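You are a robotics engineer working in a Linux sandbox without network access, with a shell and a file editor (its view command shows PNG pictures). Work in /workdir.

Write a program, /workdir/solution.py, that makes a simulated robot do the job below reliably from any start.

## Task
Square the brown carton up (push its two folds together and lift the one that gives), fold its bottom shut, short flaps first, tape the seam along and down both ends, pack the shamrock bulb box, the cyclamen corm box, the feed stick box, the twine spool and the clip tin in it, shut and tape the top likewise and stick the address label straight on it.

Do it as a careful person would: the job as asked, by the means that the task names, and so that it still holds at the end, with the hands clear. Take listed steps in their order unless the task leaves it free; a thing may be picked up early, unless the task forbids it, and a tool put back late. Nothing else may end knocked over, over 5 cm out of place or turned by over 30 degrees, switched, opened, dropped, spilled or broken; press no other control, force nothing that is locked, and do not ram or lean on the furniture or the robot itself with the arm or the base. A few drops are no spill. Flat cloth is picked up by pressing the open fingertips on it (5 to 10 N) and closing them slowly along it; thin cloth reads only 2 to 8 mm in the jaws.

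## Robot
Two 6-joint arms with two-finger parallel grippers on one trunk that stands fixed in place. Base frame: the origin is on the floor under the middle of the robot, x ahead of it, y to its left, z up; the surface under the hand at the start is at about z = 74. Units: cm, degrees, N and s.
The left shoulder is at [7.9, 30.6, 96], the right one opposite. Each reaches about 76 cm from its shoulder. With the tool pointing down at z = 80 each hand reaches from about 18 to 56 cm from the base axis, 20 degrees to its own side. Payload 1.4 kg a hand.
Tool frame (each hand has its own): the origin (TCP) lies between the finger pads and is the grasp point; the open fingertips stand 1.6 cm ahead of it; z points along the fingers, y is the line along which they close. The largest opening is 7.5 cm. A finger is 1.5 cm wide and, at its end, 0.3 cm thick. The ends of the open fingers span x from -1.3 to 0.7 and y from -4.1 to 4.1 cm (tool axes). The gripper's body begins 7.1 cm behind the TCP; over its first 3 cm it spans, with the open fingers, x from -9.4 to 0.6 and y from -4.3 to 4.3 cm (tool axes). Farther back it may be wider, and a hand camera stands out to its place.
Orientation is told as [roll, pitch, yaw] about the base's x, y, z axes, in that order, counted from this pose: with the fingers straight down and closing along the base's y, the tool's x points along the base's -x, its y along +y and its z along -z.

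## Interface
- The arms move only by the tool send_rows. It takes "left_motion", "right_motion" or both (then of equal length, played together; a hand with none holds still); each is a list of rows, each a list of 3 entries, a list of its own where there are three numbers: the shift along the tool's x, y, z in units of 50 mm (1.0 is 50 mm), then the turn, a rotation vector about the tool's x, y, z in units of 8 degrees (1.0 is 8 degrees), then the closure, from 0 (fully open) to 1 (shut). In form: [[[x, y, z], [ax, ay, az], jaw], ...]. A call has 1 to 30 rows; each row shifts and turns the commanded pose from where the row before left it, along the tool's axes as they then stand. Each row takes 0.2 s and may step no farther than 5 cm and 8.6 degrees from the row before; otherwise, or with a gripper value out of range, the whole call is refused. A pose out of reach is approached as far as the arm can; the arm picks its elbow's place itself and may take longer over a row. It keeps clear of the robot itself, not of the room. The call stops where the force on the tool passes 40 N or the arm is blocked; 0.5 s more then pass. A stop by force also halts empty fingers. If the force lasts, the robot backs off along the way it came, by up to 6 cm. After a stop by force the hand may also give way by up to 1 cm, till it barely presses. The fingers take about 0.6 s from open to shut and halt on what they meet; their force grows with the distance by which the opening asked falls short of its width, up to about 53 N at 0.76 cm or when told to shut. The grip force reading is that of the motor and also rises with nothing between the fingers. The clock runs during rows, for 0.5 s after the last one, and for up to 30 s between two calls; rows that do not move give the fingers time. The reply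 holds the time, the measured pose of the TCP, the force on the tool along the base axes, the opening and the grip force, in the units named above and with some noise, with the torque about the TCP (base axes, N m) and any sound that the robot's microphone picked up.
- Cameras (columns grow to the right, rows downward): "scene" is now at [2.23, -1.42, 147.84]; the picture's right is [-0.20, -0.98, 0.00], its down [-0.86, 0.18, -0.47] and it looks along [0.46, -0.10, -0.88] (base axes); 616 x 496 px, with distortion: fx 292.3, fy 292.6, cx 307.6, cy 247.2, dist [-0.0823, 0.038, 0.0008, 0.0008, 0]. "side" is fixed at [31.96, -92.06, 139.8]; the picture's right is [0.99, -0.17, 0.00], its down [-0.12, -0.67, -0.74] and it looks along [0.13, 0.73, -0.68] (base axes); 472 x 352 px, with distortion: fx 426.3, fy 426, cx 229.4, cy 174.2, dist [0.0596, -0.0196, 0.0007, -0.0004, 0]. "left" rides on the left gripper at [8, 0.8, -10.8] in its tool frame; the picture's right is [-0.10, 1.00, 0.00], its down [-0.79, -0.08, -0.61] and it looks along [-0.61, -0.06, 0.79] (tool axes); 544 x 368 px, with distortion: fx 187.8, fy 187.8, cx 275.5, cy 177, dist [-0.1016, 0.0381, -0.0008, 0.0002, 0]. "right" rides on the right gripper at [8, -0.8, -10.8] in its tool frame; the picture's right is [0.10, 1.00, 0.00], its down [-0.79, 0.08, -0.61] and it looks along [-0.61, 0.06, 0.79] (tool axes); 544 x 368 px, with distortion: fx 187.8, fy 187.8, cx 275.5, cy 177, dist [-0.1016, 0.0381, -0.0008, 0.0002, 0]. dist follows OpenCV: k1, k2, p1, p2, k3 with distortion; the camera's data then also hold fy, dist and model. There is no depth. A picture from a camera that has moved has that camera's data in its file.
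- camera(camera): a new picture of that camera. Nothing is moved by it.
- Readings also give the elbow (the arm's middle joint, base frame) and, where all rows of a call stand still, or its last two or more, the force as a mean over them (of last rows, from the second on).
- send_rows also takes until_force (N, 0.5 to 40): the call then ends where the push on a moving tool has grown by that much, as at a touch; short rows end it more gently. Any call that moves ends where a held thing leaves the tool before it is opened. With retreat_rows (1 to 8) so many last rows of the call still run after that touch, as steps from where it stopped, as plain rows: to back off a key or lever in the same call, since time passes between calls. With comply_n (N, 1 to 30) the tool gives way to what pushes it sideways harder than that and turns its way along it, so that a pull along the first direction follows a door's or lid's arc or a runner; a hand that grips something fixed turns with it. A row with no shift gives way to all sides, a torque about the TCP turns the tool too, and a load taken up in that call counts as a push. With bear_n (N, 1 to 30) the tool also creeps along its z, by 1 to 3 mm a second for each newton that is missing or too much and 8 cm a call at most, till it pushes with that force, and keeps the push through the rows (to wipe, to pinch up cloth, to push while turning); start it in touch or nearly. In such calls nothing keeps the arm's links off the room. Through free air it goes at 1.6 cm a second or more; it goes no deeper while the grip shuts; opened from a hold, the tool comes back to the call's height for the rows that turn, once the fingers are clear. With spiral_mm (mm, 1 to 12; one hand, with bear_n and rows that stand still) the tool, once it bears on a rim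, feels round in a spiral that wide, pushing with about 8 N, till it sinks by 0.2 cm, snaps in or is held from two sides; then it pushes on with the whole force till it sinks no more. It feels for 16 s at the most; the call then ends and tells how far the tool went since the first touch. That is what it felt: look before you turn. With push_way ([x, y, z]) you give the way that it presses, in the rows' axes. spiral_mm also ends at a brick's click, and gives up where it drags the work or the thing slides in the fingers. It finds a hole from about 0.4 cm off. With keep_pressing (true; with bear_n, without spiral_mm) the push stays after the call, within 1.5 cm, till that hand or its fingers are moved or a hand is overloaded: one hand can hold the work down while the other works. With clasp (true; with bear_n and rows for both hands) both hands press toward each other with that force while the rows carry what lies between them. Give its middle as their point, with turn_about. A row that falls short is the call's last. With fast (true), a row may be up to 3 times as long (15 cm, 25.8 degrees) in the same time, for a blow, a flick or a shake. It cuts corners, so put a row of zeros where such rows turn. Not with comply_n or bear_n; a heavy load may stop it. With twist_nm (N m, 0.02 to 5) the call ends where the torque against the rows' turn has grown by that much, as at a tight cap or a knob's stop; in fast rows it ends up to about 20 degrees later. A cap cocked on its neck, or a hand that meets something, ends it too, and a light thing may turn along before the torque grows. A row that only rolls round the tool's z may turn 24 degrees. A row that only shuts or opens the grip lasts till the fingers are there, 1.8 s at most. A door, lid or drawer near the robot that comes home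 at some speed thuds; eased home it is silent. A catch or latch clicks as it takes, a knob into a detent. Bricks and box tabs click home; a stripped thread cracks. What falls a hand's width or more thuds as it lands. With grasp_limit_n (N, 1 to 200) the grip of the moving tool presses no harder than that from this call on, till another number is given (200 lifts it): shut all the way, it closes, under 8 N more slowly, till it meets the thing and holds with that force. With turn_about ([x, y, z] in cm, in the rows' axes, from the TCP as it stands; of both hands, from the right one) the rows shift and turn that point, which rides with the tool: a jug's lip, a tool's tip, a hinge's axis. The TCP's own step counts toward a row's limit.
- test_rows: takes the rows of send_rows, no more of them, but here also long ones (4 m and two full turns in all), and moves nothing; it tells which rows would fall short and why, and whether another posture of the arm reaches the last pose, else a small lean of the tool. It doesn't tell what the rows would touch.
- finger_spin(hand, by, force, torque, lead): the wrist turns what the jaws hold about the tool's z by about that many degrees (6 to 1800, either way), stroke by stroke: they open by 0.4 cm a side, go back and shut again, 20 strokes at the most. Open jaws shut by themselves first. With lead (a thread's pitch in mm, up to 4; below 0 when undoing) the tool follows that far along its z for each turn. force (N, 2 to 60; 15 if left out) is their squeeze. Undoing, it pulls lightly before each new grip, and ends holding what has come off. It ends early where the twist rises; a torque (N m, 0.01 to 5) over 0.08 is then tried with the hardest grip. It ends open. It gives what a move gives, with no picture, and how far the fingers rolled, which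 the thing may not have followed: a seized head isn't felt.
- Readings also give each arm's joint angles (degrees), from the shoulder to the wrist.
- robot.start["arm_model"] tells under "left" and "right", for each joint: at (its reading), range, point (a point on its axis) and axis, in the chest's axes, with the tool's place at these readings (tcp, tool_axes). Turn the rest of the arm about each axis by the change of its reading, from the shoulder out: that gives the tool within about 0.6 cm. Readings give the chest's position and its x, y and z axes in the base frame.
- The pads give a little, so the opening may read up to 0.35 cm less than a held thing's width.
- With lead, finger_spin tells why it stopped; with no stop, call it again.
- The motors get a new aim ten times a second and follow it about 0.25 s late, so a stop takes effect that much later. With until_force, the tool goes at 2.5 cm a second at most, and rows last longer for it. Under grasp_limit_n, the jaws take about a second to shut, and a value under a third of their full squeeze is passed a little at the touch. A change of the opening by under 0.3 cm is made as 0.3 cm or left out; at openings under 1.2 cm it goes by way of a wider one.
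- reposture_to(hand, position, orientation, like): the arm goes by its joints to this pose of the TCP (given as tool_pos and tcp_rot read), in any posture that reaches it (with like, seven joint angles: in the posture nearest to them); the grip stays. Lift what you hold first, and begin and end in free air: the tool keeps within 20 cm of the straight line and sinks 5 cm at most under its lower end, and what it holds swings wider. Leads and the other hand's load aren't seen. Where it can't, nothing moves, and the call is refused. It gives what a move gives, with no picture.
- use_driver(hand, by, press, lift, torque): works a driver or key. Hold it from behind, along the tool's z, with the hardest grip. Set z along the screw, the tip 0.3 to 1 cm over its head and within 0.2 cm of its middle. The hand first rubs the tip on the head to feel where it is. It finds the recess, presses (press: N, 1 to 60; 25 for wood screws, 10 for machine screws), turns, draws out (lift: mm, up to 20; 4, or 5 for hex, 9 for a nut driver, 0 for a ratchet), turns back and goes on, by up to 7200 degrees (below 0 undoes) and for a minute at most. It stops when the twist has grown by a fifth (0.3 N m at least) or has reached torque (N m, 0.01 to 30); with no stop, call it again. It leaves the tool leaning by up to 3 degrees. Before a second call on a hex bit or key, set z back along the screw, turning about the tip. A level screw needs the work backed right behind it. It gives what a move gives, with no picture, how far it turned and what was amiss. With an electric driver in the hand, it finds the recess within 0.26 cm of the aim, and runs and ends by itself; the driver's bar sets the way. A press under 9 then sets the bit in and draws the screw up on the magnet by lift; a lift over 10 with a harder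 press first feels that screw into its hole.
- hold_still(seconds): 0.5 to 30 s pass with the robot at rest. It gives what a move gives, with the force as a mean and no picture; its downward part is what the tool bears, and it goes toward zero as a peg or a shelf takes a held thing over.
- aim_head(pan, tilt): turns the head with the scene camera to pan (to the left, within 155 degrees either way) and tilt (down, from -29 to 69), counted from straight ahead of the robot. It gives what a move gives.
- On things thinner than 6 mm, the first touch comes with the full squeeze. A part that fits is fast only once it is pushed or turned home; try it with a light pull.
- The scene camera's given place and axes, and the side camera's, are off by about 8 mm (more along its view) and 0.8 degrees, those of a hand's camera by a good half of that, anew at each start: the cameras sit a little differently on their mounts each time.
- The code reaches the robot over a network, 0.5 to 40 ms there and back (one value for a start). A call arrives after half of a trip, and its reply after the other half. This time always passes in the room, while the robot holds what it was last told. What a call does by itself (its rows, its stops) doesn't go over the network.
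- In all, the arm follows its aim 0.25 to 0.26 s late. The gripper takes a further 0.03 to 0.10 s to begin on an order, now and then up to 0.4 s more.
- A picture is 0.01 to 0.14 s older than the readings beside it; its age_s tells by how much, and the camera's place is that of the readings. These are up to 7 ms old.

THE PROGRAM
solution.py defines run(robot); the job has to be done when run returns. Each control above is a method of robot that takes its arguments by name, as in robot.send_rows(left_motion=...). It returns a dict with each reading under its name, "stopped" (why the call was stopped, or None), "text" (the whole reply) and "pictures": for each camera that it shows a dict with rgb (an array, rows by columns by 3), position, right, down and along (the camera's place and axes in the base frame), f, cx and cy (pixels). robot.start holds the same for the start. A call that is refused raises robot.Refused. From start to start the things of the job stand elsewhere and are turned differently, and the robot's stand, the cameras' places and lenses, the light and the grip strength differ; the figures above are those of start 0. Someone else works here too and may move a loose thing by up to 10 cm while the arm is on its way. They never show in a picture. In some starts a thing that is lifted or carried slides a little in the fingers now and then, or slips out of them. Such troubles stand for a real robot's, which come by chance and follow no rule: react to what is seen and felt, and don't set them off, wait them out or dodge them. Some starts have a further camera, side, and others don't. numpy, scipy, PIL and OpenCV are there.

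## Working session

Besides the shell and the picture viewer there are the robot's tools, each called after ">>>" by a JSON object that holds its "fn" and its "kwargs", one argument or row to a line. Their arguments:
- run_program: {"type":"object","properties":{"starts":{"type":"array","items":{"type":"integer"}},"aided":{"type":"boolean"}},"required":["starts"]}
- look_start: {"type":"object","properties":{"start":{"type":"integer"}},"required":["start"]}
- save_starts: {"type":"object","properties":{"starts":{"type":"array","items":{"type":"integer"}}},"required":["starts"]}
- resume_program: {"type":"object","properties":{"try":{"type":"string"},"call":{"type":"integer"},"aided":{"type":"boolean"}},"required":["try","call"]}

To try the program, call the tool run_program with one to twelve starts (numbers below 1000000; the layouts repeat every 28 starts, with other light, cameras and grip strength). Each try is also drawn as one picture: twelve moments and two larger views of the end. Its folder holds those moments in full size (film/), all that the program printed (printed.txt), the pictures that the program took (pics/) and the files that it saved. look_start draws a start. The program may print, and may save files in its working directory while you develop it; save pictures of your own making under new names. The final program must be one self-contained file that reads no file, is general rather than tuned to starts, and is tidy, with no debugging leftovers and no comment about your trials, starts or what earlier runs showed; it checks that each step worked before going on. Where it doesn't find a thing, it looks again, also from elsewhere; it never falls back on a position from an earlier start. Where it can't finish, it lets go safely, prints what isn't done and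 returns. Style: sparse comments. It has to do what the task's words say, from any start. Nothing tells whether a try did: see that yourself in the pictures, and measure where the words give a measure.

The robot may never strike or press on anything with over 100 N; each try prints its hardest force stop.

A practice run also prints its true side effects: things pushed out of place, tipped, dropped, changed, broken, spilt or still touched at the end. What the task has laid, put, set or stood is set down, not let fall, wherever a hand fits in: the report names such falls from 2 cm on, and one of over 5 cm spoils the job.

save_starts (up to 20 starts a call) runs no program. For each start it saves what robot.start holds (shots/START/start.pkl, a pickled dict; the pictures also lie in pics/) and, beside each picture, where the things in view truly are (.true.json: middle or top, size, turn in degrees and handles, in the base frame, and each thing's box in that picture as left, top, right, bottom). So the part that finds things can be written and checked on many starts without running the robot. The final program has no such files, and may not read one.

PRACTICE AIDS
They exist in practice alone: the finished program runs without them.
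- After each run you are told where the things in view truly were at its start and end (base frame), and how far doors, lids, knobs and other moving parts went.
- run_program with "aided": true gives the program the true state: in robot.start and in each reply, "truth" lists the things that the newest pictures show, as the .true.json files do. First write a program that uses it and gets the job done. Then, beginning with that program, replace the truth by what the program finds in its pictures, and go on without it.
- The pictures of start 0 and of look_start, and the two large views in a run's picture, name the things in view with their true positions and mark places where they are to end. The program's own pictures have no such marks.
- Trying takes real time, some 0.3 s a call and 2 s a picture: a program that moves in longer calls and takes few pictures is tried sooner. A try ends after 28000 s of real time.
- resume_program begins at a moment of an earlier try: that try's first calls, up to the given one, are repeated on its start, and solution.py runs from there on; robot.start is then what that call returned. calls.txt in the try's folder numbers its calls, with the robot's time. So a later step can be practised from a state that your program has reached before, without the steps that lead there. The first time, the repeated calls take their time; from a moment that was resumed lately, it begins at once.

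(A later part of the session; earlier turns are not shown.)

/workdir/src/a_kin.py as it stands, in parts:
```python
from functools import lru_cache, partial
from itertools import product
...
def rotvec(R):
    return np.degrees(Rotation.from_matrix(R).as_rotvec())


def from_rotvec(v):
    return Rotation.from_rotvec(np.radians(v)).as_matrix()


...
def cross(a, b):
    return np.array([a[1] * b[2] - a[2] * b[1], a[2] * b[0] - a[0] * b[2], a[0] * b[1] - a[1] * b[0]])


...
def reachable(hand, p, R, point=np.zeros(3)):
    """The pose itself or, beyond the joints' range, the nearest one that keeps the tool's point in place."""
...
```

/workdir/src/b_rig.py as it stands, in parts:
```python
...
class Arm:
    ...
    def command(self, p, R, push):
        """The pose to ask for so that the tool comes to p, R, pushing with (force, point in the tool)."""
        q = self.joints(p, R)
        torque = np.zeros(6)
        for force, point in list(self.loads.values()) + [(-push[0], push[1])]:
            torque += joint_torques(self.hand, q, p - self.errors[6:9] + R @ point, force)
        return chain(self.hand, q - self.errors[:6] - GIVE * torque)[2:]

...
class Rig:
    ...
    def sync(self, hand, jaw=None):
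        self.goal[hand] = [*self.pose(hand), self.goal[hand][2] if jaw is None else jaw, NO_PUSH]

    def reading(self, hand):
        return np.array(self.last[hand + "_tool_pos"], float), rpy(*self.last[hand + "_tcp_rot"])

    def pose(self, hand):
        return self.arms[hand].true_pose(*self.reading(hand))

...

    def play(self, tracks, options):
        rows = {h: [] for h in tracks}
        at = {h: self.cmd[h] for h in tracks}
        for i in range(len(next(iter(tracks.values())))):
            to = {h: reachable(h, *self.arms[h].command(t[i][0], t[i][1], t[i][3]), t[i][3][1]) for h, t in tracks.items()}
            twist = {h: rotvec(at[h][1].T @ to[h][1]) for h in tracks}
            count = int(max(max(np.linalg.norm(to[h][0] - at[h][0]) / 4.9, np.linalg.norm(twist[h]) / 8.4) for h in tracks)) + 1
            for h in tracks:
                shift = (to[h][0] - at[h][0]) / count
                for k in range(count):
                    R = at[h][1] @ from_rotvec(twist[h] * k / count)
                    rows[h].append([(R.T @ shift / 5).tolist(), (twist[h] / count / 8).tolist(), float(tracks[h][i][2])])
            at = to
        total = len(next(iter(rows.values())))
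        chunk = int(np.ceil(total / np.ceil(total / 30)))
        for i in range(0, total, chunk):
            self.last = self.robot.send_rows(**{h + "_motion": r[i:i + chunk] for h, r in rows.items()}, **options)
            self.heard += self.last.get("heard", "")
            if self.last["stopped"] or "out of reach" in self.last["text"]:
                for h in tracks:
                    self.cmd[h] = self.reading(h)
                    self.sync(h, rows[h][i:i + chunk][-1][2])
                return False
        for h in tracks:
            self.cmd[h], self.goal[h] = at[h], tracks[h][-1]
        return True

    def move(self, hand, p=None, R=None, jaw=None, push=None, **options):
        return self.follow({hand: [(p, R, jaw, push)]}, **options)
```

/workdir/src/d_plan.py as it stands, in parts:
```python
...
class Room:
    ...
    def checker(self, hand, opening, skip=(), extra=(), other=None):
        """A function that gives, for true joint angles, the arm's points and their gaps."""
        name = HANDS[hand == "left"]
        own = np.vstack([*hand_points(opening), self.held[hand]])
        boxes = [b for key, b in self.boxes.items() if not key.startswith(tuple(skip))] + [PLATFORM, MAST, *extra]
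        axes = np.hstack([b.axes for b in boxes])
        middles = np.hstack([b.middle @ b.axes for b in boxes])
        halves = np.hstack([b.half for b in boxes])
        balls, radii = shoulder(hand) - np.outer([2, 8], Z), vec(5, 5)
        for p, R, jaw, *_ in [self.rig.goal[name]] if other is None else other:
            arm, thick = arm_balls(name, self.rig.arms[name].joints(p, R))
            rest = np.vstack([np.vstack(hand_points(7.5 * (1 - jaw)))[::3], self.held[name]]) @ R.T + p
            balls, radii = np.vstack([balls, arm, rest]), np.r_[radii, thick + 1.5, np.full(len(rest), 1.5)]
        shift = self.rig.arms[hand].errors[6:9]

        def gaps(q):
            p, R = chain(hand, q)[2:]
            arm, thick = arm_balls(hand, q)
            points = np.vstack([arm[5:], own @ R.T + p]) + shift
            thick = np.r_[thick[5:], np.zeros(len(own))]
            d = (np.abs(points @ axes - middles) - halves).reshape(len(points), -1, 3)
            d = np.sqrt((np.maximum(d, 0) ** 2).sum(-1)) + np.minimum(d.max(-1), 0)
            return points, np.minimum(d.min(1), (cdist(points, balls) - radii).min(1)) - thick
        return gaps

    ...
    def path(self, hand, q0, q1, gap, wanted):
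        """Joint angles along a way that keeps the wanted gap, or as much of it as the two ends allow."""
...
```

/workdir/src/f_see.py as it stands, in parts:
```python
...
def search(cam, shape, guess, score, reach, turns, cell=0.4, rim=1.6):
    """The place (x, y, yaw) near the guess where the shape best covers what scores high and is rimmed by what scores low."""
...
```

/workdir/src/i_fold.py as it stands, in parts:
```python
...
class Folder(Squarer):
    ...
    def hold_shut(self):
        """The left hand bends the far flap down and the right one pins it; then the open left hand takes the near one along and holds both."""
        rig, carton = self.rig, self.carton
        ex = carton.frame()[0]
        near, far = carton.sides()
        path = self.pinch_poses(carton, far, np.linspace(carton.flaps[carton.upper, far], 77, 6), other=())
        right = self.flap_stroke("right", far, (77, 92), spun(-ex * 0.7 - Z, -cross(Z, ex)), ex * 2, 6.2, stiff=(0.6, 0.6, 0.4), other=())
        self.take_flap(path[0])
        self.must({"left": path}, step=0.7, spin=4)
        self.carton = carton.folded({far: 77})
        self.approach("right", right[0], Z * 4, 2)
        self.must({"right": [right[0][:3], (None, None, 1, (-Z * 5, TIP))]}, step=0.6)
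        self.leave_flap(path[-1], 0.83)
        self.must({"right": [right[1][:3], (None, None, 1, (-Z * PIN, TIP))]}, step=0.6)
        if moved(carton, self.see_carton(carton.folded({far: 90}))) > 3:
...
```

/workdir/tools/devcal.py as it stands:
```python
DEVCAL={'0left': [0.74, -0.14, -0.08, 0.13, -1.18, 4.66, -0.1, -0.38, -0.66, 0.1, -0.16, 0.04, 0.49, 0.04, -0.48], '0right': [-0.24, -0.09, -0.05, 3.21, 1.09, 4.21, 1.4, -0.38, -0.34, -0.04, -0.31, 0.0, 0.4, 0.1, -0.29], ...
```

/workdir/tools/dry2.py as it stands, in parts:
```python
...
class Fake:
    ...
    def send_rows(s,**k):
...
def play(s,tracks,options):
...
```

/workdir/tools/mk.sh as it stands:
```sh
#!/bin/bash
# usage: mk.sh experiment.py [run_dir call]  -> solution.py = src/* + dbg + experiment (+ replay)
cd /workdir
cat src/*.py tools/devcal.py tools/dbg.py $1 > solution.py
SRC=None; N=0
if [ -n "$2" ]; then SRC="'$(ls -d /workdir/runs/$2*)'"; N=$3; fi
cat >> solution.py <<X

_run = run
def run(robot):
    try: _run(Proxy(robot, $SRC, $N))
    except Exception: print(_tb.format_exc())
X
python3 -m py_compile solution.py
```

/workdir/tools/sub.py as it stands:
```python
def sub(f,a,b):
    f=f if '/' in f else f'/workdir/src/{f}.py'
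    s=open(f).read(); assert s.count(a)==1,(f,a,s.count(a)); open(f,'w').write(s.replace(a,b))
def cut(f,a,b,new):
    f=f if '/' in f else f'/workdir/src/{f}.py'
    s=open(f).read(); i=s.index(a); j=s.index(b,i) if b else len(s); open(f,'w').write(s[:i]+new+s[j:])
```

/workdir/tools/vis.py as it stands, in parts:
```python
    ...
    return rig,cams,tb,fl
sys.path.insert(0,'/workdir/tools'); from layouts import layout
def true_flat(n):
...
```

```bash
cd /workdir && cat src/f_see.py; cat tools/sub.py tools/sum.sh tools/lg.sh tools/dryall.sh; ls runs | tail -5
```

```text
def sample(image, pixels):
    pixels = np.asarray(pixels, np.float32)
    return cv2.remap(np.asarray(image, np.float32), pixels[..., 0], pixels[..., 1], cv2.INTER_LINEAR)


def prism(middle, radius, height, sides=16):
    ring = np.array([heading(a) for a in np.arange(sides) * 360 / sides]) * radius
    return np.vstack([middle + ring + Z * height / 2, middle + ring - Z * height / 2])


def hulls(cam, solids, z):
    """For each convex solid, its outline on the plane and the numbers of the corners that make it."""
    first = 0
    for solid in solids:
        flat = cam.cast(solid, z)[:, :2]
        order = cv2.convexHull(flat.astype(np.float32), returnPoints=False).ravel()
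        yield flat[order], order + first
        first += len(solid)


def outline(cam, solids, step):
    """Points on the solids' common outline, as weights of their corners, with their pixels and outward normals."""
    corners = np.vstack(solids)
    shapes = list(hulls(cam, solids, TABLE))
    weights, outs = [], []
    for flat, order in shapes:
        for a, b, edge in zip(order, np.roll(order, -1), np.roll(flat, -1, 0) - flat):
            shares = np.arange(0.5, np.linalg.norm(corners[a] - corners[b]) / step + 0.2)
            part = np.zeros((len(shares), len(corners)))
            part[:, b] = shares / max(len(shares), 1)
            part[:, a] = 1 - part[:, b]
            weights.append(part)
            outs.append(np.tile(unit([edge[1], -edge[0], 1e-9]), (len(shares), 1)))
    weights, outs = np.vstack(weights), np.vstack(outs)
    points = cam.cast(weights @ corners, TABLE)
    free = (points - cam.pos) @ cam.R[:, 2] > 3
    for flat, _ in shapes:
        edges, to = np.roll(flat, -1, 0) - flat, (points + outs * 0.3)[:, None, :2] - flat
        free &= (edges[:, 0] * to[..., 1] - edges[:, 1] * to[..., 0]).min(1) < 0
    pixels = cam.project(points)
    along = cam.project(points + np.cross(Z, outs) * 0.1) - pixels
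    normals = along[:, ::-1] * (-1, 1) / (np.linalg.norm(along, axis=1, keepdims=True) + 1e-9)
    free &= ((pixels > 5) & (pixels < np.array(cam.rgb.shape[1::-1]) - 6)).all(1)
    return weights[free], pixels[free], normals[free]


def borders(cam, solids, inside, outside, reach, step):
    """Finds the step from one colour to the other within some pixels of the outline."""
    weights, pixels, normals = outline(cam, solids, step)
    if not len(pixels):
        return weights, pixels, normals, 0
    span = np.arange(-reach - 5, reach + 5.1, 0.5)
    lines = pixels[:, None] + normals[:, None] * span[:, None]
    kernel = np.r_[np.ones(6), np.zeros(9)][None] / 6
    match = np.minimum(cv2.filter2D(sample(inside, lines), -1, kernel), cv2.filter2D(sample(outside, lines), -1, kernel[:, ::-1]))
    match *= np.abs(span) <= reach
    blend = cv2.filter2D(sample(outside, lines) - sample(inside, lines), -1, np.sign(np.arange(-4.0, 5))[None]) / 8
    rows, at = np.arange(len(pixels)), np.argmax((match > 0.7) * (2 + blend - 0.4 * np.abs(span) / reach), 1)
    found = match[rows, at] > 0.7
    colours = sample(cam.smooth, lines)[rows[:, None], np.clip(at[:, None] + np.arange(-6, 7), 0, len(span) - 1)]
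    before, after = colours[:, :2].mean(1, keepdims=True), colours[:, -2:].mean(1, keepdims=True)
    shares = ((colours - after) * (before - after)).sum(2) / (((before - after) ** 2).sum(2) + 1e-6)
    offsets = span[at] + 0.5 * (np.clip(shares[:, 2:-2], 0, 1).sum(1) - 4.5)
    return weights[found], (pixels + normals * offsets[:, None])[found], normals[found], len(pixels)


def misses(cam, solids, border):
    weights, pixels, normals, _ = border
    return ((cam.project(weights @ np.vstack(solids)) - pixels) * normals).sum(1)


def refine(cams, shape, guess, inside, spread, reaches=(5, 3, 2), step=0.5):
    """Fits the shape's values to its borders with the table. Gives them, their deviations and the share of the outline seen."""
    values, spread = np.array(guess, float), np.array(spread, float)
    masks = [(cam.mask(*inside) & ~own_hand(cam), cam.mask("table") & ~cam.mask(*inside)) for cam in cams]
    for reach in reaches:
        found = [borders(cam, shape(values), *pair, reach, step) for cam, pair in zip(cams, masks)]
        for scale in (0.5 * reach, 0.25 * reach):
            trials = [shape(values + change) for change in np.vstack([0 * spread, np.diag(spread) * 0.002])]
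            r, *moved = (np.concatenate([misses(cam, solids, border) for cam, border in zip(cams, found)]) for solids in trials)
            J = (np.array(moved) - r).T / 0.002
            weights = 0.5 / (1 + (r / scale) ** 2) ** 2
            cover = np.linalg.inv((J.T * weights) @ J + np.eye(len(values)))
            values = values - spread * (cover @ ((J.T * weights) @ r + (values - guess) / spread))
    return values, spread * np.sqrt(np.diag(cover)), (np.abs(r) < 1.2).sum() / max(1, sum(border[3] for border in found))


def plan_view(cam, image, middle, half, z, cell):
    """The image as a map of the level plane: rows along x, columns along y."""
    steps = np.arange(-round(half / cell), round(half / cell) + 1) * cell
    points = np.stack(np.broadcast_arrays(middle[0] + steps[:, None], middle[1] + steps, z), -1)
    return sample(image, cam.project(points)) * ((points - cam.pos) @ cam.R[:, 2] > 3)


def search(cam, shape, guess, score, reach, turns, cell=0.4, rim=1.6):
    """The place (x, y, yaw) near the guess where the shape best covers what scores high and is rimmed by what scores low."""
    best = (-np.inf,)
    z = np.vstack(shape(guess))[:, 2].mean()
    size = np.linalg.norm(cam.cast(np.vstack(shape(guess)), z)[:, :2] - guess[:2], axis=1).max() + rim + 1
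    seen, count = plan_view(cam, score, guess, size + reach, z, cell), round(size / cell)
    for yaw in guess[2] + np.asarray(turns):
        body = np.zeros((2 * count + 1,) * 2, np.uint8)
        for flat, _ in hulls(cam, shape(vec(*guess[:2], yaw)), z):
            cv2.fillConvexPoly(body, np.int32(((flat - guess[:2]) / cell + count)[:, ::-1] * 16), 1, shift=4)
        around = cv2.dilate(body, cv2.getStructuringElement(cv2.MORPH_ELLIPSE, (2 * round(rim / cell) + 1,) * 2)) - body
        fits = cv2.matchTemplate(seen, np.float32(body / body.sum() - around / around.sum()), cv2.TM_CCORR)
        at = np.unravel_index(fits.argmax(), fits.shape)
        best = max(best, (fits.max(), *(guess[:2] + (np.array(at) - len(fits) // 2) * cell), yaw))
    return np.array(best[1:]), best[0]


def flat_carton(place):
    """The four panels of the folded tube, flaps and all; the place is that of the wall on the table."""
    ex, ey = heading(place[2]), heading(place[2] + 90)
    panels = ((-11.7, 0, 12.3, 0, 13.7), (12.3, 0, 29.2, 0.6, 13.3), (-11.7, 0.35, 5.3, 0.95, 13.3), (5.3, 0.95, 29.2, 0.95, 13.7))
    return [np.array([vec(*place[:2], TABLE + z + up) + ex * s + ey * w for s, z in (p[:2], p[2:4]) for w in (-p[4], p[4]) for up in (0, CARD)])
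            for p in panels]


def table_box(front, left, thick=2.35):
    return Box((front + 35, left - 60, TABLE - thick / 2), np.eye(3), (70, 120, thick))


def own_hand(cam):
    """The part of a hand camera's picture that the hand may fill."""
    mask = np.zeros(cam.rgb.shape[:2], np.uint8)
    if cam.name in HANDS:
        p, R = cam.reading
        fingers, body = hand_points(round(cam.opening, 1))
        seen = (cam.pos, cam.R)
        cam.pos, cam.R = cam.given
        for part in (*np.split(fingers, 2), body[body[:, 0] < 1]):
            cv2.fillConvexPoly(mask, cv2.convexHull(np.int32(cam.project(part @ R.T + p))), 1)
        cam.pos, cam.R = seen
    return cv2.dilate(mask, np.ones((21, 21))) > 0


ARM_SPREAD = vec(0.8, 0.25, 0.25, 2.5, 2.5, 2.5, 1.0, 1.0, 0.5, 0.4, 0.4, 0.4, 0.4, 0.4, 0.4)
HEAD_SPREAD = vec(0.7, 0.7, 0.7, 0.8, 0.8, 1.2)


def calibrate(rig, cams, table, flat, reaches):
    """Fits the errors of the head and the arms to the outlines of the table and the flat carton in all pictures."""
    parts = {"scene": slice(5, 11), "left": slice(11, 26), "right": slice(26, 41)}
    spread = np.r_[np.full(5, 20.0), HEAD_SPREAD, ARM_SPREAD, ARM_SPREAD]
    mean = np.r_[table, flat, np.zeros(36)]
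    values = np.r_[table, flat, rig.head_error, rig.arms["left"].errors, rig.arms["right"].errors]
    masks = []
    for cam in cams:
        green, card, free = cam.mask("table"), cam.mask("card"), ~own_hand(cam)
        masks.append([(green, ~green & ~card & free), (card, green)])

    def shapes(v):
        return [table_box(*v[:2]).corners()], flat_carton(v[2:5])

    def residuals(cam, found, v):
        rig.place(cam, v[parts[cam.name]])
        return np.concatenate([misses(cam, solids, border) for solids, border in zip(shapes(v), found)])

    for reach in reaches:
        found = [[borders(rig.place(cam, values[parts[cam.name]]), solids, *pair, reach, step)
                  for solids, pair, step in zip(shapes(values), pairs, (2, 1))] for cam, pairs in zip(cams, masks)]
        for scale in reach * vec(0.8, 0.4, 0.2):
            normal, slope = np.diag(spread ** -2.0), (values - mean) / spread ** 2
            for cam, border in zip(cams, found):
                used = np.r_[0:5, parts[cam.name]]
                r = residuals(cam, border, values)
                J = np.column_stack([residuals(cam, border, values + step) - r for step in np.eye(41)[used] * 0.01]) / 0.01
                weights = 1 / (1 + (r / scale) ** 2) ** 2 / (1 + scale ** 2)
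                # No picture counts for more than the arm's play allows.
                play = J[:, -6:] * 0.1
                W = np.diag(weights) - (play.T * weights).T @ np.linalg.solve(np.eye(6) + (play.T * weights) @ play, play.T * weights)
                normal[np.ix_(used, used)] += J.T @ W @ J
                slope[used] += J.T @ W @ r
            values = values - np.linalg.solve(normal, slope)
    rig.head_error = values[parts["scene"]]
    for h in HANDS:
        rig.arms[h].errors = values[parts[h]]
        rig.sync(h)
    for cam in cams:
        rig.place(cam)
    return values[:2], values[2:5]


def find_table(cam):
    """The x of the table's front edge and the y of its left one."""
    score = np.float32(cam.mask("table"))
    return search(cam, lambda place: [table_box(*(place[:2] + (-35, 60))).corners()], vec(62, -22, 0), score, 25, [0], 0.5, 4)[0][:2] + (-35, 60)


def find_flat(cam):
    score = np.float32(cam.mask("card")) - cam.mask("table")
    place, fit = search(cam, flat_carton, vec(45, -20, -90), score, 24, np.arange(-45, 46, 3), 0.6, 2.4)
    return place if fit > 1.1 else None


ITEMS = {"shamrock bulb box": ("green", (7.5, 4.8, 4.0)), "cyclamen corm box": ("pink", (7.5, 4.8, 4.0)),
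         "feed stick box": ("blue", (9.0, 4.2, 2.4)), "twine spool": ("tan", (4.8, 4.8, 3.8)), "clip tin": ("yellow", (5.4, 5.4, 3.0))}
LABEL = vec(11.4, 7.6, 0.02)


def covered(cam, solids, grow=0):
    """The pixels that the solids fill."""
    mask = np.zeros(cam.rgb.shape[:2], np.uint8)
    for flat, _ in hulls(cam, solids, TABLE):
        rim = edge_points(np.c_[flat, np.full(len(flat), TABLE)], True, 2)
        cv2.fillPoly(mask, [np.int32(np.clip(cam.project(rim), -2000, 2000) * 16)], 1, shift=4)
    return cv2.dilate(mask, np.ones((2 * grow + 1,) * 2)) > 0


def arms_in_view(rig, cam):
    solids = []
    for hand in set(HANDS) - {cam.name}:
        p, R = rig.pose(hand)
        fingers, body = hand_points(round(rig.opening(hand), 1))
        solids += [part @ R.T + p for part in (*np.split(fingers, 2), body)]
        balls = [prism(middle, radius, 1.5 * radius, 8) for middle, radius in zip(*arm_balls(hand, rig.arms[hand].joints(p, R)))]
        solids += [np.vstack(pair) for pair in zip(balls, balls[1:])]
    return covered(cam, [solid for solid in solids if solid[:, 2].max() < cam.pos[2] - 3], 1)


def locate(cam, shape, guess, reach, turns, colours, others=(), ignore=None, least=0.6, cell=0.4):
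    """Looks for a thing of these colours on the table. Gives its place, or None."""
    free = ~own_hand(cam) if ignore is None else ~own_hand(cam) & ~ignore
    score = np.float32((cam.mask(*colours) - 0.3 * cam.mask("table")) * free)
    place, _ = search(cam, shape, np.array(guess, float), score, reach, turns, cell * 1.5)
    score = np.float32((cam.mask(*colours) + 0.7 * cam.mask(*others, *colours) - 0.3 * cam.mask("table")) * free)
    place, _ = search(cam, shape, vec(*place[:2], guess[2]), score, 3.5, turns, cell)
    scale = np.clip(cam.K[0, 0] / np.linalg.norm(cam.pos - vec(*place[:2], TABLE)), 3, 8)
    place, _, seen = refine([cam], shape, place, colours + others, (1.5, 1.5, 10), (scale, 3, 2))
    body = covered(cam, shape(place))
    filled = (cam.mask(*colours) & body & free).sum() / max(1, (body & free).sum())
    return place if seen > 0.2 and filled > least else None


def item_shape(size):
    if size[0] == size[1]:
        return lambda place: [prism(vec(*place[:2], TABLE + size[2] / 2), size[0] / 2, size[2])]
    return lambda place: [Box(vec(*place[:2], TABLE + size[2] / 2), turn(Z, place[2]), size).corners()]


def find_item(cam, name, near, reach, ignore=None):
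    colour, size = ITEMS[name]
    turns = [0] if size[0] == size[1] else np.arange(-90, 90, 7.5)
    others = ("white", "print") if colour == "green" else ("white",)
    place = locate(cam, item_shape(size), vec(*near[:2], 0), reach, turns, (colour,), others, ignore, 0.12 if colour == "green" else 0.3)
    return None if place is None else Item(name, vec(*place[:2], TABLE + size[2] / 2), place[2], size)


def gun_shape(place):
    middle, axes = lying_gun(place)
    return [Box(middle + axes @ vec(-8.8, -1.65, 0), axes, (13.1, 2.3, 3.3)).corners(), prism(middle + axes @ vec(3.9, 1, 0), 5.25, 4.8, 24)]


def lying_gun(place):
    return vec(*place[:2], TABLE + 2.9), turn(Z, place[2])


def find_gun(cam, near, reach, ignore=None):
    return locate(cam, gun_shape, near, reach, np.arange(-180, 180, 5), ("red", "tape"), ("warm",), ignore, 0.4)


def feeder_boxes(place, under=0.0):
    """The place is that of the label, which points away from the robot."""
    top, axes = vec(*place[:2], TABLE + 7.5), turn(Z, place[2])
    return {"feeder": Box(top + axes @ vec(2.85, 0, -3.75), axes, (10.7, 11.8, 7.5)), "feeder label": Box(top - Z * under / 2, axes, LABEL + Z * under)}


def feeder_shape(place):
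    return [box.corners() for box in feeder_boxes(place).values()]


def find_feeder(cam, near, reach, ignore=None):
    return locate(cam, feeder_shape, near, reach, np.arange(-45, 46, 5), ("grey", "white"), (), ignore)


def poster_box(place):
    axes = turn(Z, place[2]) @ turn(Y, 27)
    return Box(vec(*place[:2], TABLE) + axes @ vec(0.2, 0, 14.85), axes, (0.4, 42, 29.7))


def find_poster(cam, table):
    def shape(place):
        return [poster_box(place).corners()]

    score = np.float32(cam.mask("grey", "white")) - cam.mask("table")
    score *= covered(cam, [table_box(*table).corners()])
    place, _ = search(cam, shape, vec(table[0] + 47, table[1] - 60, 0), score, 15, np.arange(-24, 25, 3), 0.6)
    return refine([cam], shape, place, ("grey", "white"), (2, 2, 4))[0]


def track(cam, guess, reach, turns, shear):
    """The carton on the table near the guess, the share of its outline that is seen, and the share that the picture denies."""
    def carton(v):
        return guess.but(middle=vec(*v[:2], 0), axes=turn(Z, v[2]) @ guess.axes, shear=max(guess.shear + v[3], 1.0)).on_table()

    def shape(v):
        return [box.corners() for box in carton(v).panels()]

    card, table = cam.mask("card", "tape"), cam.mask("table")
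    angles = np.linspace(-turns, turns, 2 * round(turns / 3) + 1)
    place, _ = search(cam, lambda p: shape(np.r_[p, 0]), vec(*guess.middle[:2], 0), np.float32(card) - table, reach, angles)
    values, _, seen = refine([cam], shape, np.r_[place, 0], ("card", "tape"), (2, 2, 6, shear + 1e-3), (10, 6, 3, 2), 0.7)
    _, pixels, normals = outline(cam, shape(values), 0.7)
    inner, outer = (pixels[:, None] + normals[:, None] * side * np.arange(3, 9)[:, None] for side in (-1, 1))
    body = covered(cam, shape(values))
    wrong = (sample(table & body, inner).min(1) > 0.5) | (sample(card & ~body, outer).min(1) > 0.5)
    return carton(values), seen, wrong.mean()
def sub(f,a,b):
    f=f if '/' in f else f'/workdir/src/{f}.py'
    s=open(f).read(); assert s.count(a)==1,(f,a,s.count(a)); open(f,'w').write(s.replace(a,b))
def cut(f,a,b,new):
    f=f if '/' in f else f'/workdir/src/{f}.py'
    s=open(f).read(); i=s.index(a); j=s.index(b,i) if b else len(s); open(f,'w').write(s[:i]+new+s[j:])
#!/bin/bash
# sum.sh [suffix] [tail] : looks, steps, sounds and failures of a run
cd /workdir; W=${W:-150} tools/lg.sh $1 | grep "^runs\|SEE\|STEP\|DONE\|>>\|^ carton\|Fail\|Error\|line [0-9]\|^[A-Z!]" | sed -E 's/ (moved|turned)\[[^]]*\]//g; s/File "solution.py",//' | tail -${2:-60}
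#!/bin/bash
# lg.sh [run suffix] : compact log of the last run (live part)
cd /workdir; d=$(ls -d runs/*${1} | tail -1); echo $d
awk '/======== live/{n=NR} {a[NR]=$0} END{for(i=n+1;i<=NR;i++)print a[i]}' $d/log.txt | sed -E 's/\[ +/[/g; s/ +/ /g; s/\.( |\])/\1/g; s/-0( |\])/0\1/g; s/, /,/g; s/ \([0-9]+ parts,res [0-9.]+\)//' | grep -v "^ *[~^]* *$" | cut -c1-${W:-200}
#!/bin/bash
cd /workdir; export OMP_NUM_THREADS=1 OPENBLAS_NUM_THREADS=1
L=${2:-"[n for n in range(28) if n not in (5,14)]"}
python3 tools/dry2.py "$L[::2]" $1 > /tmp/d0.txt 2>&1 & python3 tools/dry2.py "$L[1::2]" $1 > /tmp/d1.txt 2>&1; wait; cat /tmp/d0.txt /tmp/d1.txt
093_start4
094_start4
095_start4
096_start4
097_start4
```

```bash
cd /workdir && grep -h "out of reach" runs/*/log.txt | sed 's/.*>> *//' | cut -c1-330 | sed -E 's/[0-9.]+/N/g' | sort | uniq -c | sort -rn | head -20; W=200 tools/lg.sh | tail -30
```

```text
     12     raise Failed(f"a move was cut short: {selfNrigNlast['stopped'] or 'out of reach'}")
      4 None right hand out of reach, approached as far as the arm can: row N (row N: joint N at its end (N is at the shoulder); short by N cm and N degrees)
      4 None left hand out of reach, approached as far as the arm can: row N (row N: the arm would meet the robot's body; short by N cm and N degrees)
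      3 <run_path>NFailed: a move was cut short: out of reach
      2 None right hand out of reach, approached as far as the arm can: row N (row N: the arm is stretched; short by N cm and N degrees)
      1 stopped in row N (right hand): the arm was blocked; the commanded pose is now the measured one right hand out of reach, approached as far as the arm can: row N (row N: the arm is stretched; short by N cm and N degrees) | stops so far: N | stopped in row N (right hand): the arm was blocked; the commanded pose is now the measu
      1 None left hand out of reach, approached as far as the arm can: row N (row N: joint N at its end (N is at the shoulder); short by N cm and N degrees)
      1 #N  right hand out of reach, approached as far as the arm can: row N (row N: the arm would meet the other arm; short by N cm and N degrees) | the left forearm leant on something, up to N N
      1 #N  left hand out of reach, approached as far as the arm can: row N (row N: the arm would meet the other arm; short by N cm and N degrees)
      1 #N  left hand out of reach, approached as far as the arm can: row N (row N: the arm can't take that pose from this posture; short by N cm and N degrees)
      1 #N  left hand out of reach, approached as far as the arm can: row N (row N: joint N at its end (N is at the shoulder); short by N cm and N degrees)
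#173 SEE take_flap<hold_shut carton [43.3 -17.3 87.7] way -47.5 shear 90 fits 0.73/0.02
 carton [43.5 -16.8 87.6] moved[0.2 0.5 -0.1] turned[0 0 -1] shear 90 flaps [[33,86,0,85],[0,0,0,0]]
#174 416s take_flap<hold_shut | l p[42 -3.2 99.7] e[-0.4 0.2 -0.1] a1 F[-2 3 0] o5.16
#175 418s take_flap<hold_shut | l p[42.2 -3.3 99.9] e[-0.2 0.2 0.1] a1 F[-1 1 0] o0.26
#176 423s hold_shut<tape_seam | l p[37.1 -8.1 94.6] e[-0.2 -0.1 0.2] a2 F[1 -3 1] o0.26
#177 428s go<approach | r p[46.8 -17.8 99.7] e[0.2 0 -0.2] a1 F[9 2 2] o0.0
#178 431s hold_shut<tape_seam | r p[46.7 -17.9 95.8] e[0.1 -0.1 -0.2] a0 F[-3 0 3] o0.0
#179 432s leave_flap<hold_shut | l p[37.2 -8 94.4] e[-0.1 0 0 ] a1 F[0 0 0] o1.28
#180 434s leave_flap<hold_shut | l p[32.5 -4.4 94.4] e[-0.1 0.1 -0.2] a1 F[1 -1 -1] o1.28
#181 436s hold_shut<tape_seam | r p[46.7 -18.1 94.1] e[0.2 -0.1 -0.3] a1 F[3 0 16] o0.0
#182 SEE hold_shut<tape_seam carton [43.1 -17.8 87.7] way -47.8 shear 90 fits 0.64/0.00
 carton [43.1 -17.3 87.6] moved[0 0.6 -0.1] turned[0 0 0] shear 90 flaps [[31,90,90,90],[0,0,0,1]]
 >> #184 left hand out of reach,approached as far as the arm can: row 18 (row 18: the arm would meet the other arm; short by 1.0 cm and 2.0 degrees)
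#184 446s go<approach | l p[35.3 -12.8 104.8] e[1.6 0.3 0.5] a4 F[0 0 0] o7.48
Traceback (most recent call last):
 File "solution.py",line 2169,in run
 try: _run(Proxy(robot,'/workdir/runs/096_start4',118))
 File "solution.py",line 2164,in run
 step()
 File "solution.py",line 1901,in tape_seam
 self.hold_shut()
 File "solution.py",line 1451,in hold_shut
 self.approach("left",left[0],Z * 3.5,1.5)
 File "solution.py",line 1371,in approach
 self.go(hand,pose[0] + offset,pose[1],pose[2],wanted)
 File "solution.py",line 1000,in go
 self.room.travel(hand,p,R,jaw,wanted,extra=self.carton.panels() if self.carton else (),**more)
 File "solution.py",line 548,in travel
 raise Failed(f"the {hand} arm was stopped on its way: {rig.last['stopped']}")
<run_path>.Failed: the left arm was stopped on its way: None
```

```bash
cd /workdir && cp -r src old/src12 && cat > /tmp/e.py <<'E'
import sys; sys.path.insert(0,'/workdir/tools')
from sub import *
sub('a_kin','from functools import lru_cache, partial','import re\nfrom functools import lru_cache, partial')
sub('d_plan','thick + 1.5, np.full(len(rest), 1.5)','thick + 3, np.full(len(rest), 1.5)')
sub('i_fold','-cross(Z, ex)), ex * 2, 6.2','-cross(Z, ex)), ex * 4, 6.2')
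cut('b_rig','    def play(self','    def move(self','''    def play(self, tracks, options):
        """Gives False where the arms were stopped, or fell well short of a pose."""
        rows, stations = {h: [] for h in tracks}, []
        at = {h: self.cmd[h] for h in tracks}
        length = len(next(iter(tracks.values())))
        for i in range(length):
            to = {h: reachable(h, *self.arms[h].command(t[i][0], t[i][1], t[i][3]), t[i][3][1]) for h, t in tracks.items()}
            twist = {h: rotvec(at[h][1].T @ to[h][1]) for h in tracks}
            count = int(max(max(np.linalg.norm(to[h][0] - at[h][0]) / 4.9, np.linalg.norm(twist[h]) / 8.4) for h in tracks)) + 1
            for h in tracks:
                shift = (to[h][0] - at[h][0]) / count
                for k in range(count):
                    R = at[h][1] @ from_rotvec(twist[h] * k / count)
                    rows[h].append([(R.T @ shift / 5).tolist(), (twist[h] / count / 8).tolist(), float(tracks[h][i][2])])
            at, stations = to, stations + [i] * count
        chunk = int(np.ceil(len(stations) / np.ceil(len(stations) / 30)))
        for i in range(0, len(stations), chunk):
            self.last = self.robot.send_rows(**{h + "_motion": r[i:i + chunk] for h, r in rows.items()}, **options)
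            self.heard += self.last.get("heard", "")
            short = re.search(r"row (\\d+): [^;]*; short by ([\\d.]+) cm and ([\\d.]+) degrees", self.last["text"])
            if self.last["stopped"] or "out of reach" in self.last["text"]:
                for h in tracks:
                    self.cmd[h] = self.reading(h)
                    self.sync(h, rows[h][i:i + chunk][-1][2])
                if self.last["stopped"] or not short or float(short[2]) > 2.5 or float(short[3]) > 10:
                    return False
                done = stations[i + int(short[1]) - 1] + 1
                return done == length or self.play({h: t[done:] for h, t in tracks.items()}, options)
        for h in tracks:
            self.cmd[h], self.goal[h] = at[h], tracks[h][-1]
        return True

''')
E
python3 /tmp/e.py && tools/mk.sh exp/job.py 097 158 && grep -n "" runs/097*/calls.txt | sed -n 155,162p
```

```text
155:155 380.9 s send_rows
156:156 382.7 s send_rows
157:157 384.2 s send_rows
158:158 384.2 s camera
159:159 389.8 s send_rows
160:160 394.0 s send_rows
161:161 398.6 s send_rows
162:162 398.6 s camera
```

>>> {"fn": "resume_program", "kwargs": {
  "try": "097_start4",
  "call": 158,
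  "aided": true
}}

```text
start 4: the program ran to its end; ended at 1281 s after 344 calls; force stops 0; side effects: none; picture: runs/098_start4/film.png
truly, at the start (base frame, cm): brown carton middle [49.5, -6.5, 74.2], turned -90.0 degrees; shamrock bulb box middle [50.2, 33.1, 76.0], turned 86.0 degrees; brown carton inside top [45.0, -6.5, 82.8], turned -90.0 degrees; cyclamen corm box middle [58.4, 27.0, 76.0], turned 121.0 degrees; feed stick box middle [41.2, 25.3, 75.2], turned 130.0 degrees; twine spool middle [69.4, 27.5, 75.9], turned 145.0 degrees; clip tin middle [39.6, 13.8, 75.5], turned -174.0 degrees; address label middle [59.0, 14.0, 81.5], turned -90.0 degrees; brown carton front bottom flap middle [40.1, -6.5, 74.2], turned to 0.0 degrees (shut 90.0, open 0.0); brown carton left bottom flap middle [40.5, -3.0, 74.9], turned to 0.0 degrees (shut 90.0, open 0.0); brown carton back bottom flap middle [40.1, -23.5, 75.2], turned to 0.0 degrees (shut 90.0, open 0.0); brown carton left wall middle [49.5, -3.0, 74.9], turned to 2.0 degrees (shut 90.0, open 0.0); brown carton right bottom flap middle [40.5, -27.0, 74.5], turned to -0.0 degrees (shut 90.0, open 0.0); brown carton back wall middle [49.5, -23.5, 75.2], turned to 178.0 degrees (shut 90.0, open 0.0); spider plantlet middle [49.9, 73.3, 79.8], turned 90.0 degrees; brown carton right wall middle [49.5, -27.0, 74.5], turned to 2.0 degrees (shut 90.0, open 0.0)
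truly, at the end (base frame, cm): brown carton middle [48.9, -12.4, 79.2], turned -49.0 degrees; cyclamen corm box middle [40.6, -12.0, 76.7], turned -53.0 degrees; feed stick box middle [43.6, -24.6, 75.9], turned 127.0 degrees; twine spool middle [39.6, -19.0, 77.4], turned 141.0 degrees; clip tin middle [34.9, -15.9, 76.2], turned 99.0 degrees; address label middle [39.5, -21.1, 84.5], turned -138.0 degrees; brown carton back wall middle [35.8, -23.8, 79.2], turned to 90.2 degrees (shut 90.0, open 0.0); brown carton back top flap middle [39.1, -20.9, 84.3], turned to 90.2 degrees (shut 90.0, open 0.0); red tape gun middle [51.2, -49.8, 76.9], turned 9.0 degrees; brown carton right top flap middle [47.5, -24.1, 83.9], turned to 90.0 degrees (shut 90.0, open 0.0); brown carton right wall middle [50.3, -27.3, 79.2], turned to 89.8 degrees (shut 90.0, open 0.0); spider plantlet middle [49.9, 73.3, 79.8], turned 90.0 degrees; brown carton back bottom flap middle [39.1, -20.9, 74.2], turned to 90.0 degrees (shut 90.0, open 0.0)
truly, parts that move: brown carton front bottom flap turns from 90 (shut) to 0 (open) degrees: 0 at the start, -0.4 to 90.3 on the way, 90 at the end; brown carton left bottom flap turns from 90 (shut) to 0 (open) degrees: 0 at the start, 0 to 128.9 on the way, 89.7 at the end; brown carton back bottom flap turns from 90 (shut) to 0 (open) degrees: 0 at the start, 0 to 90.3 on the way, 90 at the end; brown carton left wall turns from 90 (shut) to 0 (open) degrees: 2 at the start, 2 to 92.3 on the way, 89.8 at the end; brown carton right bottom flap turns from 90 (shut) to 0 (open) degrees: -0 at the start, -0 to 130.8 on the way, 89.7 at the end; brown carton back wall turns from 90 (shut) to 0 (open) degrees: 178 at the start, 87.7 to 178 on the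 way, 90.2 at the end; brown carton right wall turns from 90 (shut) to 0 (open) degrees: 2 at the start, 2 to 92.3 on the way, 89.8 at the end; brown carton right top flap turns from 90 (shut) to 0 (open) degrees: -0 at the start, -0 to 123.4 on the way, 90 at the end
```

```bash
cd /workdir; tools/sum.sh "" 110; cat runs/098*/printed.txt | head
```

```text
runs/098_start4
=== STEP 4 taping the bottom at call 158 clock 384 cpu 0
#162 SEE carry<bring carton [43.3 -17.4 87.7] way -80.3 shear 91 fits 0.79/0.05
 carton [43.3 -17 87.6] shear 90 flaps [[34,86,0,85],[0,0,0,1]]
#171 SEE carry<bring carton [43.3 -17.2 87.7] way -47.4 shear 90 fits 0.74/0.02
 carton [43.4 -16.8 87.6] shear 90 flaps [[33,86,0,85],[0,0,0,1]]
#173 SEE take_flap<hold_shut carton [43.3 -17.2 87.7] way -47.3 shear 90 fits 0.73/0.02
 carton [43.4 -16.8 87.6] shear 90 flaps [[33,86,0,85],[0,0,0,0]]
#182 SEE hold_shut<tape_seam carton [43.1 -17.7 87.7] way -47.3 shear 90 fits 0.67/0.00
 carton [43.2 -17.1 87.6] shear 90 flaps [[31,90,90,90],[0,0,0,1]]
 >> #184 left hand out of reach,approached as far as the arm can: row 16 (row 16: the arm would meet the other arm; short by 0.4 cm and 2.0 degrees)
 >> #185 left hand out of reach,approached as far as the arm can: row 1 (row 1: the arm would meet the other arm; short by 0.7 cm and 4.0 degrees)
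 >> #186 left hand out of reach,approached as far as the arm can: row 1 (row 1: the arm would meet the other arm; short by 1.5 cm and 7.0 degrees)
#191 SEE hold_shut<tape_seam carton [42.9 -17.7 87.7] way -47.5 shear 90 fits 0.62/0.00
 carton [43 -17.3 87.6] shear 90 flaps [[90,90,87,90],[0,0,-1,1]]
#193 SEE gun by right: [51.8 -60.7 -100.1]
 >> #199 heard: rip,rip
 >> #200 heard: rip
 >> #201 heard: rip,rip,rip
 >> #205 heard: rip,rip,rip
 >> #206 heard: rip,rip,rip
 >> #209 heard: rip,rip
 >> #210 heard: snap
#219 SEE gun by right: [52 -60.6 -100.7]
#220 SEE tape_seam<<module> carton [43 -17.7 87.7] way -47.1 shear 90 fits 0.83/0.01
 carton [43 -17.3 87.6] shear 90 flaps [[90,90,90,90],[0,0,0,1]]
=== STEP 5 turning the carton over at call 220 clock 547 cpu 7
#224 SEE carry<bring carton [43 -17.7 87.7] way -47.1 shear 90 fits 0.81/0.01
 carton [43 -17.2 87.6] shear 90 flaps [[90,90,90,90],[0,0,0,1]]
#233 SEE carry<bring carton [47.3 -17.1 87.7] way -92.0 shear 90 fits 0.71/0.00
 carton [47.3 -16.7 87.6] shear 90 flaps [[90,90,90,90],[0,0,0,1]]
#236 SEE carry<stand carton [47.3 -17.2 87.7] way -92.3 shear 90 fits 0.71/0.00
 carton [47.3 -16.7 87.6] shear 90 flaps [[90,90,90,90],[0,0,0,1]]
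#245 SEE carry<stand carton [46.5 -16.9 82.9] way -92.1 shear 90 fits 0.79/0.02 0.60/0.04
 carton [46.9 -16.6 82.9] shear 90 flaps [[90,90,90,90],[0,0,0,1]]
#248 SEE carry<stand carton [46.6 -16.9 82.9] way -92.4 shear 90 fits 0.78/0.02
 carton [46.9 -16.6 82.9] shear 90 flaps [[90,90,90,90],[0,0,0,1]]
#257 SEE carry<stand carton [43 -16.9 79.3] way -91.5 shear 90 fits 0.90/0.00 0.81/0.00
 carton [43.4 -16.6 79.2] shear 90 flaps [[90,90,90,90],[0,0,1,1]]
#260 SEE carry<bring carton [43 -16.8 79.3] way -91.4 shear 90 fits 0.92/0.00
 carton [43.4 -16.6 79.2] shear 90 flaps [[90,90,90,90],[0,0,1,1]]
#269 SEE carry<bring carton [41.4 -17 79.3] way -81.8 shear 90 fits 0.92/0.00
 carton [41.8 -16.9 79.2] shear 90 flaps [[90,90,90,90],[1,0,0,1]]
=== STEP 6 packing at call 269 clock 640 cpu 14
#274 SEE clip tin by right: [33.7 18.6 75.5] y0 TRUE [33.6,18.4,75.5] y6.0 t0
#283 SEE pack<<module> carton [40.5 -17.1 79.3] way -81.2 shear 90 fits 0.86/0.00
 carton [40.9 -16.9 79.2] shear 90 flaps [[90,90,90,90],[1,0,1,1]]
#286 SEE feed stick box by left: [41.1 25.5 75.2] y-50 TRUE [41.2,25.3,75.2] y130.0 t0
#298 SEE feed stick box by right: [36.6 3.2 75.2] y20 TRUE [36.4,3.5,75.2] y-160.0 t0
#307 SEE pack<<module> carton [40.9 -17.2 79.3] way -80.2 shear 90 fits 0.85/0.00
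 carton [41.3 -17 79.2] shear 90 flaps [[90,90,90,90],[-2,0,1,1]]
#310 SEE shamrock bulb box by left: [50.1 32.9 76 ] y86 TRUE [50.2,33.1,76.0] y86.0 t0
#322 SEE shamrock bulb box by right: [36.5 3.2 76 ] y14 TRUE [36.5,3.7,76.0] y20.0 t0
#331 SEE pack<<module> carton [40.9 -17.2 79.3] way -80.1 shear 90 fits 0.82/0.00
 carton [41.3 -17 79.2] shear 90 flaps [[90,90,90,90],[-1,0,1,1]]
#334 SEE cyclamen corm box by left: [58.4 27.2 76 ] y-59 TRUE [58.4,27.0,76.0] y121.0 t0
#346 SEE cyclamen corm box by right: [36 3.3 76 ] y0 TRUE [35.9,3.6,76.0] y180.0 t0
#355 SEE pack<<module> carton [41 -17.2 79.3] way -79.9 shear 90 fits 0.87/0.00
 carton [41.3 -17 79.2] shear 90 flaps [[90,90,90,90],[-1,0,1,1]]
#359 SEE twine spool by left: [69.4 27.6 75.9] y0 TRUE [69.4,27.5,75.9] y145.0 t0
#370 SEE twine spool by right: [33.3 3.5 75.9] y0 TRUE [33.4,3.7,75.9] y44.0 t0
#379 SEE pack<<module> carton [40.3 -17.1 79.3] way -78.4 shear 90 fits 0.86/0.00
 carton [40.7 -16.9 79.2] shear 90 flaps [[90,90,90,90],[-1,0,0,1]]
=== STEP 7 folding the top at call 379 clock 949 cpu 25
#385 SEE fold_short<fold_top carton [40.4 -17.1 79.3] way -78.3 shear 90 fits 0.70/0.00
 carton [40.7 -16.9 79.2] shear 90 flaps [[90,90,90,90],[-1,63,0,66]]
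#387 SEE take_flap<fold_near carton [40.4 -17.1 79.3] way -78.3 shear 90 fits 0.89/0.00
 carton [40.7 -16.9 79.2] shear 90 flaps [[90,90,90,90],[-1,63,0,66]]
#397 SEE fold_near<fold_top carton [40.9 -17.1 79.3] way -77.1 shear 90 fits 0.86/0.00
 carton [41.2 -16.9 79.2] shear 90 flaps [[90,90,90,90],[-1,86,33,85]]
=== STEP 8 taping the top at call 397 clock 1006 cpu 27
#400 SEE carry<bring carton [40.9 -17.1 79.3] way -77.0 shear 90 fits 0.92/0.00
 carton [41.2 -16.9 79.2] shear 90 flaps [[90,90,90,90],[0,86,33,85]]
#409 SEE carry<bring carton [41.1 -19.2 79.3] way -47.6 shear 90 fits 0.80/0.00
 carton [41.4 -18.9 79.2] shear 90 flaps [[90,90,90,90],[-1,86,33,85]]
#412 SEE carry<bring carton [41.1 -19.3 79.3] way -47.9 shear 90 fits 0.82/0.00
 carton [41.3 -18.9 79.2] shear 90 flaps [[90,90,90,90],[0,86,33,85]]
#421 SEE carry<bring carton [43 -17.8 79.3] way -48.4 shear 90 fits 0.87/0.00
 carton [43.2 -17.5 79.2] shear 90 flaps [[90,90,90,90],[0,86,33,85]]
#423 SEE take_flap<hold_shut carton [43 -17.7 79.3] way -48.6 shear 90 fits 0.83/0.00
 carton [43.3 -17.5 79.2] shear 90 flaps [[90,90,90,90],[-1,86,33,85]]
 >> #426 left hand out of reach,approached as far as the arm can: row 24 (row 24: the arm would meet the robot's body; short by 0.4 cm and 4.0 degrees
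 >> #429 left hand out of reach,approached as far as the arm can: row 1 (row 1: the arm would meet the robot's body; short by 0.4 cm and 5.0 degrees)
 >> #430 left hand out of reach,approached as far as the arm can: row 1 (row 1: the arm would meet the robot's body; short by 0.9 cm and 0.0 degrees)
#433 SEE hold_shut<tape_seam carton [42.1 -18.4 79.3] way -49.6 shear 90 fits 0.67/0.00
 carton [42.3 -18 79.2] shear 90 flaps [[90,90,90,90],[90,90,32,90]]
 >> #435 left hand out of reach,approached as far as the arm can: row 16 (row 16: the arm would meet the other arm; short by 0.4 cm and 1.0 degrees)
#440 SEE hold_shut<tape_seam carton [42 -18.3 79.3] way -48.9 shear 90 fits 0.62/0.00
 carton [42.3 -18 79.2] shear 90 flaps [[90,90,90,90],[85,90,90,90]]
#442 SEE gun by right: [52.2 -61 -103.8]
 >> #448 heard: rip,snap,rip
 >> #449 heard: rip
 >> #450 heard: rip,rip,rip
 >> #454 heard: rip,rip,rip
 >> #455 heard: rip,rip,rip
 >> #458 heard: rip,rip,snap,rip
 >> #459 heard: snap
#468 SEE gun by right: [52 -60.8 -100.6]
#469 SEE tape_seam<<module> carton [42 -18.3 79.3] way -49.1 shear 90 fits 0.80/0.00
 carton [42.3 -18 79.2] shear 90 flaps [[90,90,90,90],[90,90,90,90]]
=== STEP 9 putting the tape gun back at call 469 clock 1174 cpu 35
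#473 SEE gun by right: [52 -61.1 -100 ]
#482 SEE gun by right: [50.8 -50.8 9.6]
=== STEP 10 sticking the label on at call 483 clock 1210 cpu 36
=== DONE at call 502 clock 1281
```

View /workdir/runs/098_start4/film.png

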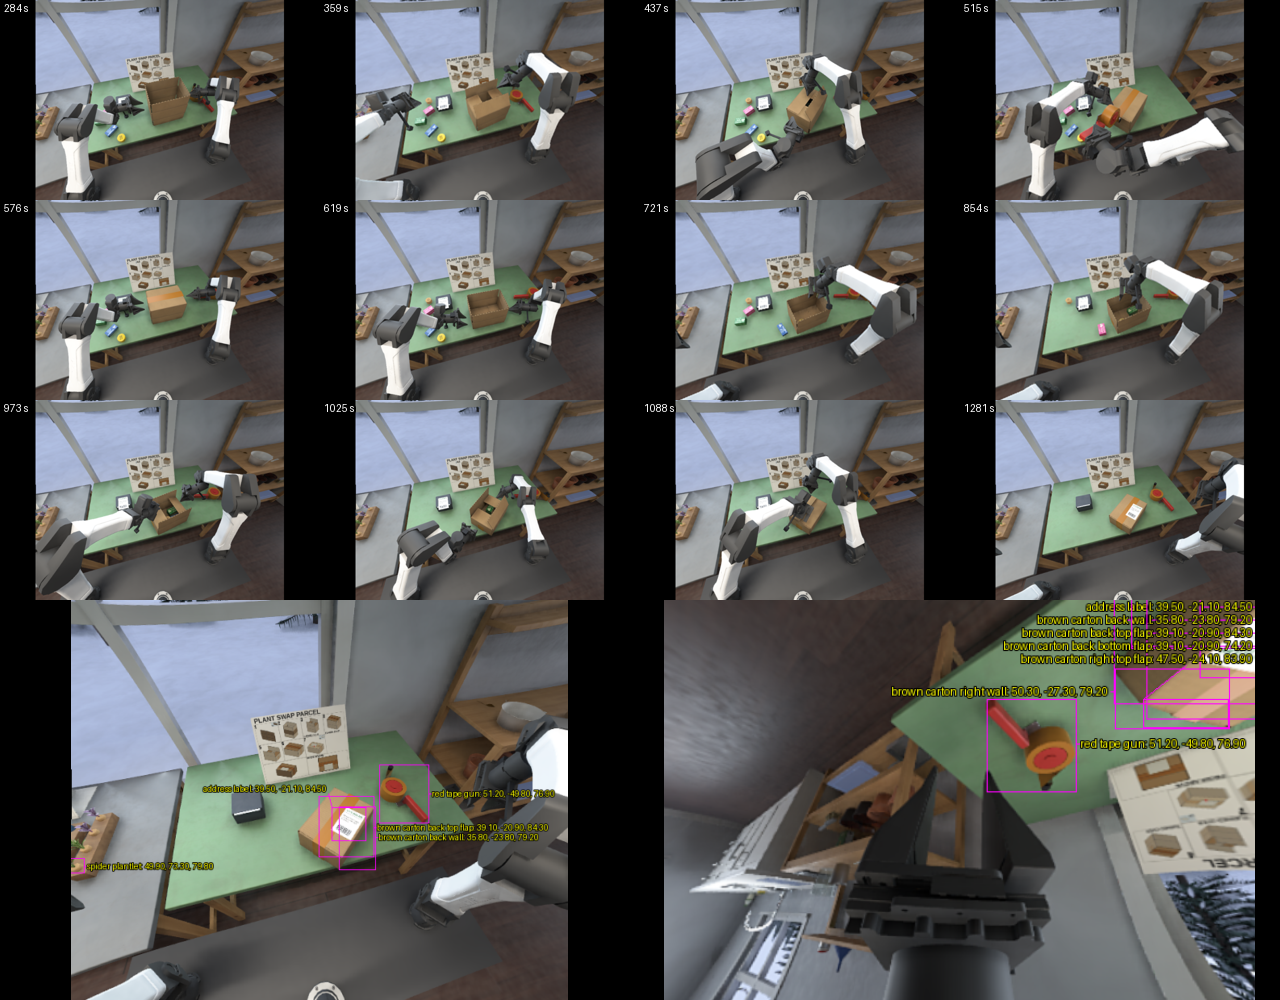

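```bash
cd /workdir
tools/mk.sh exp/job.py
```

```text
(no output)
```

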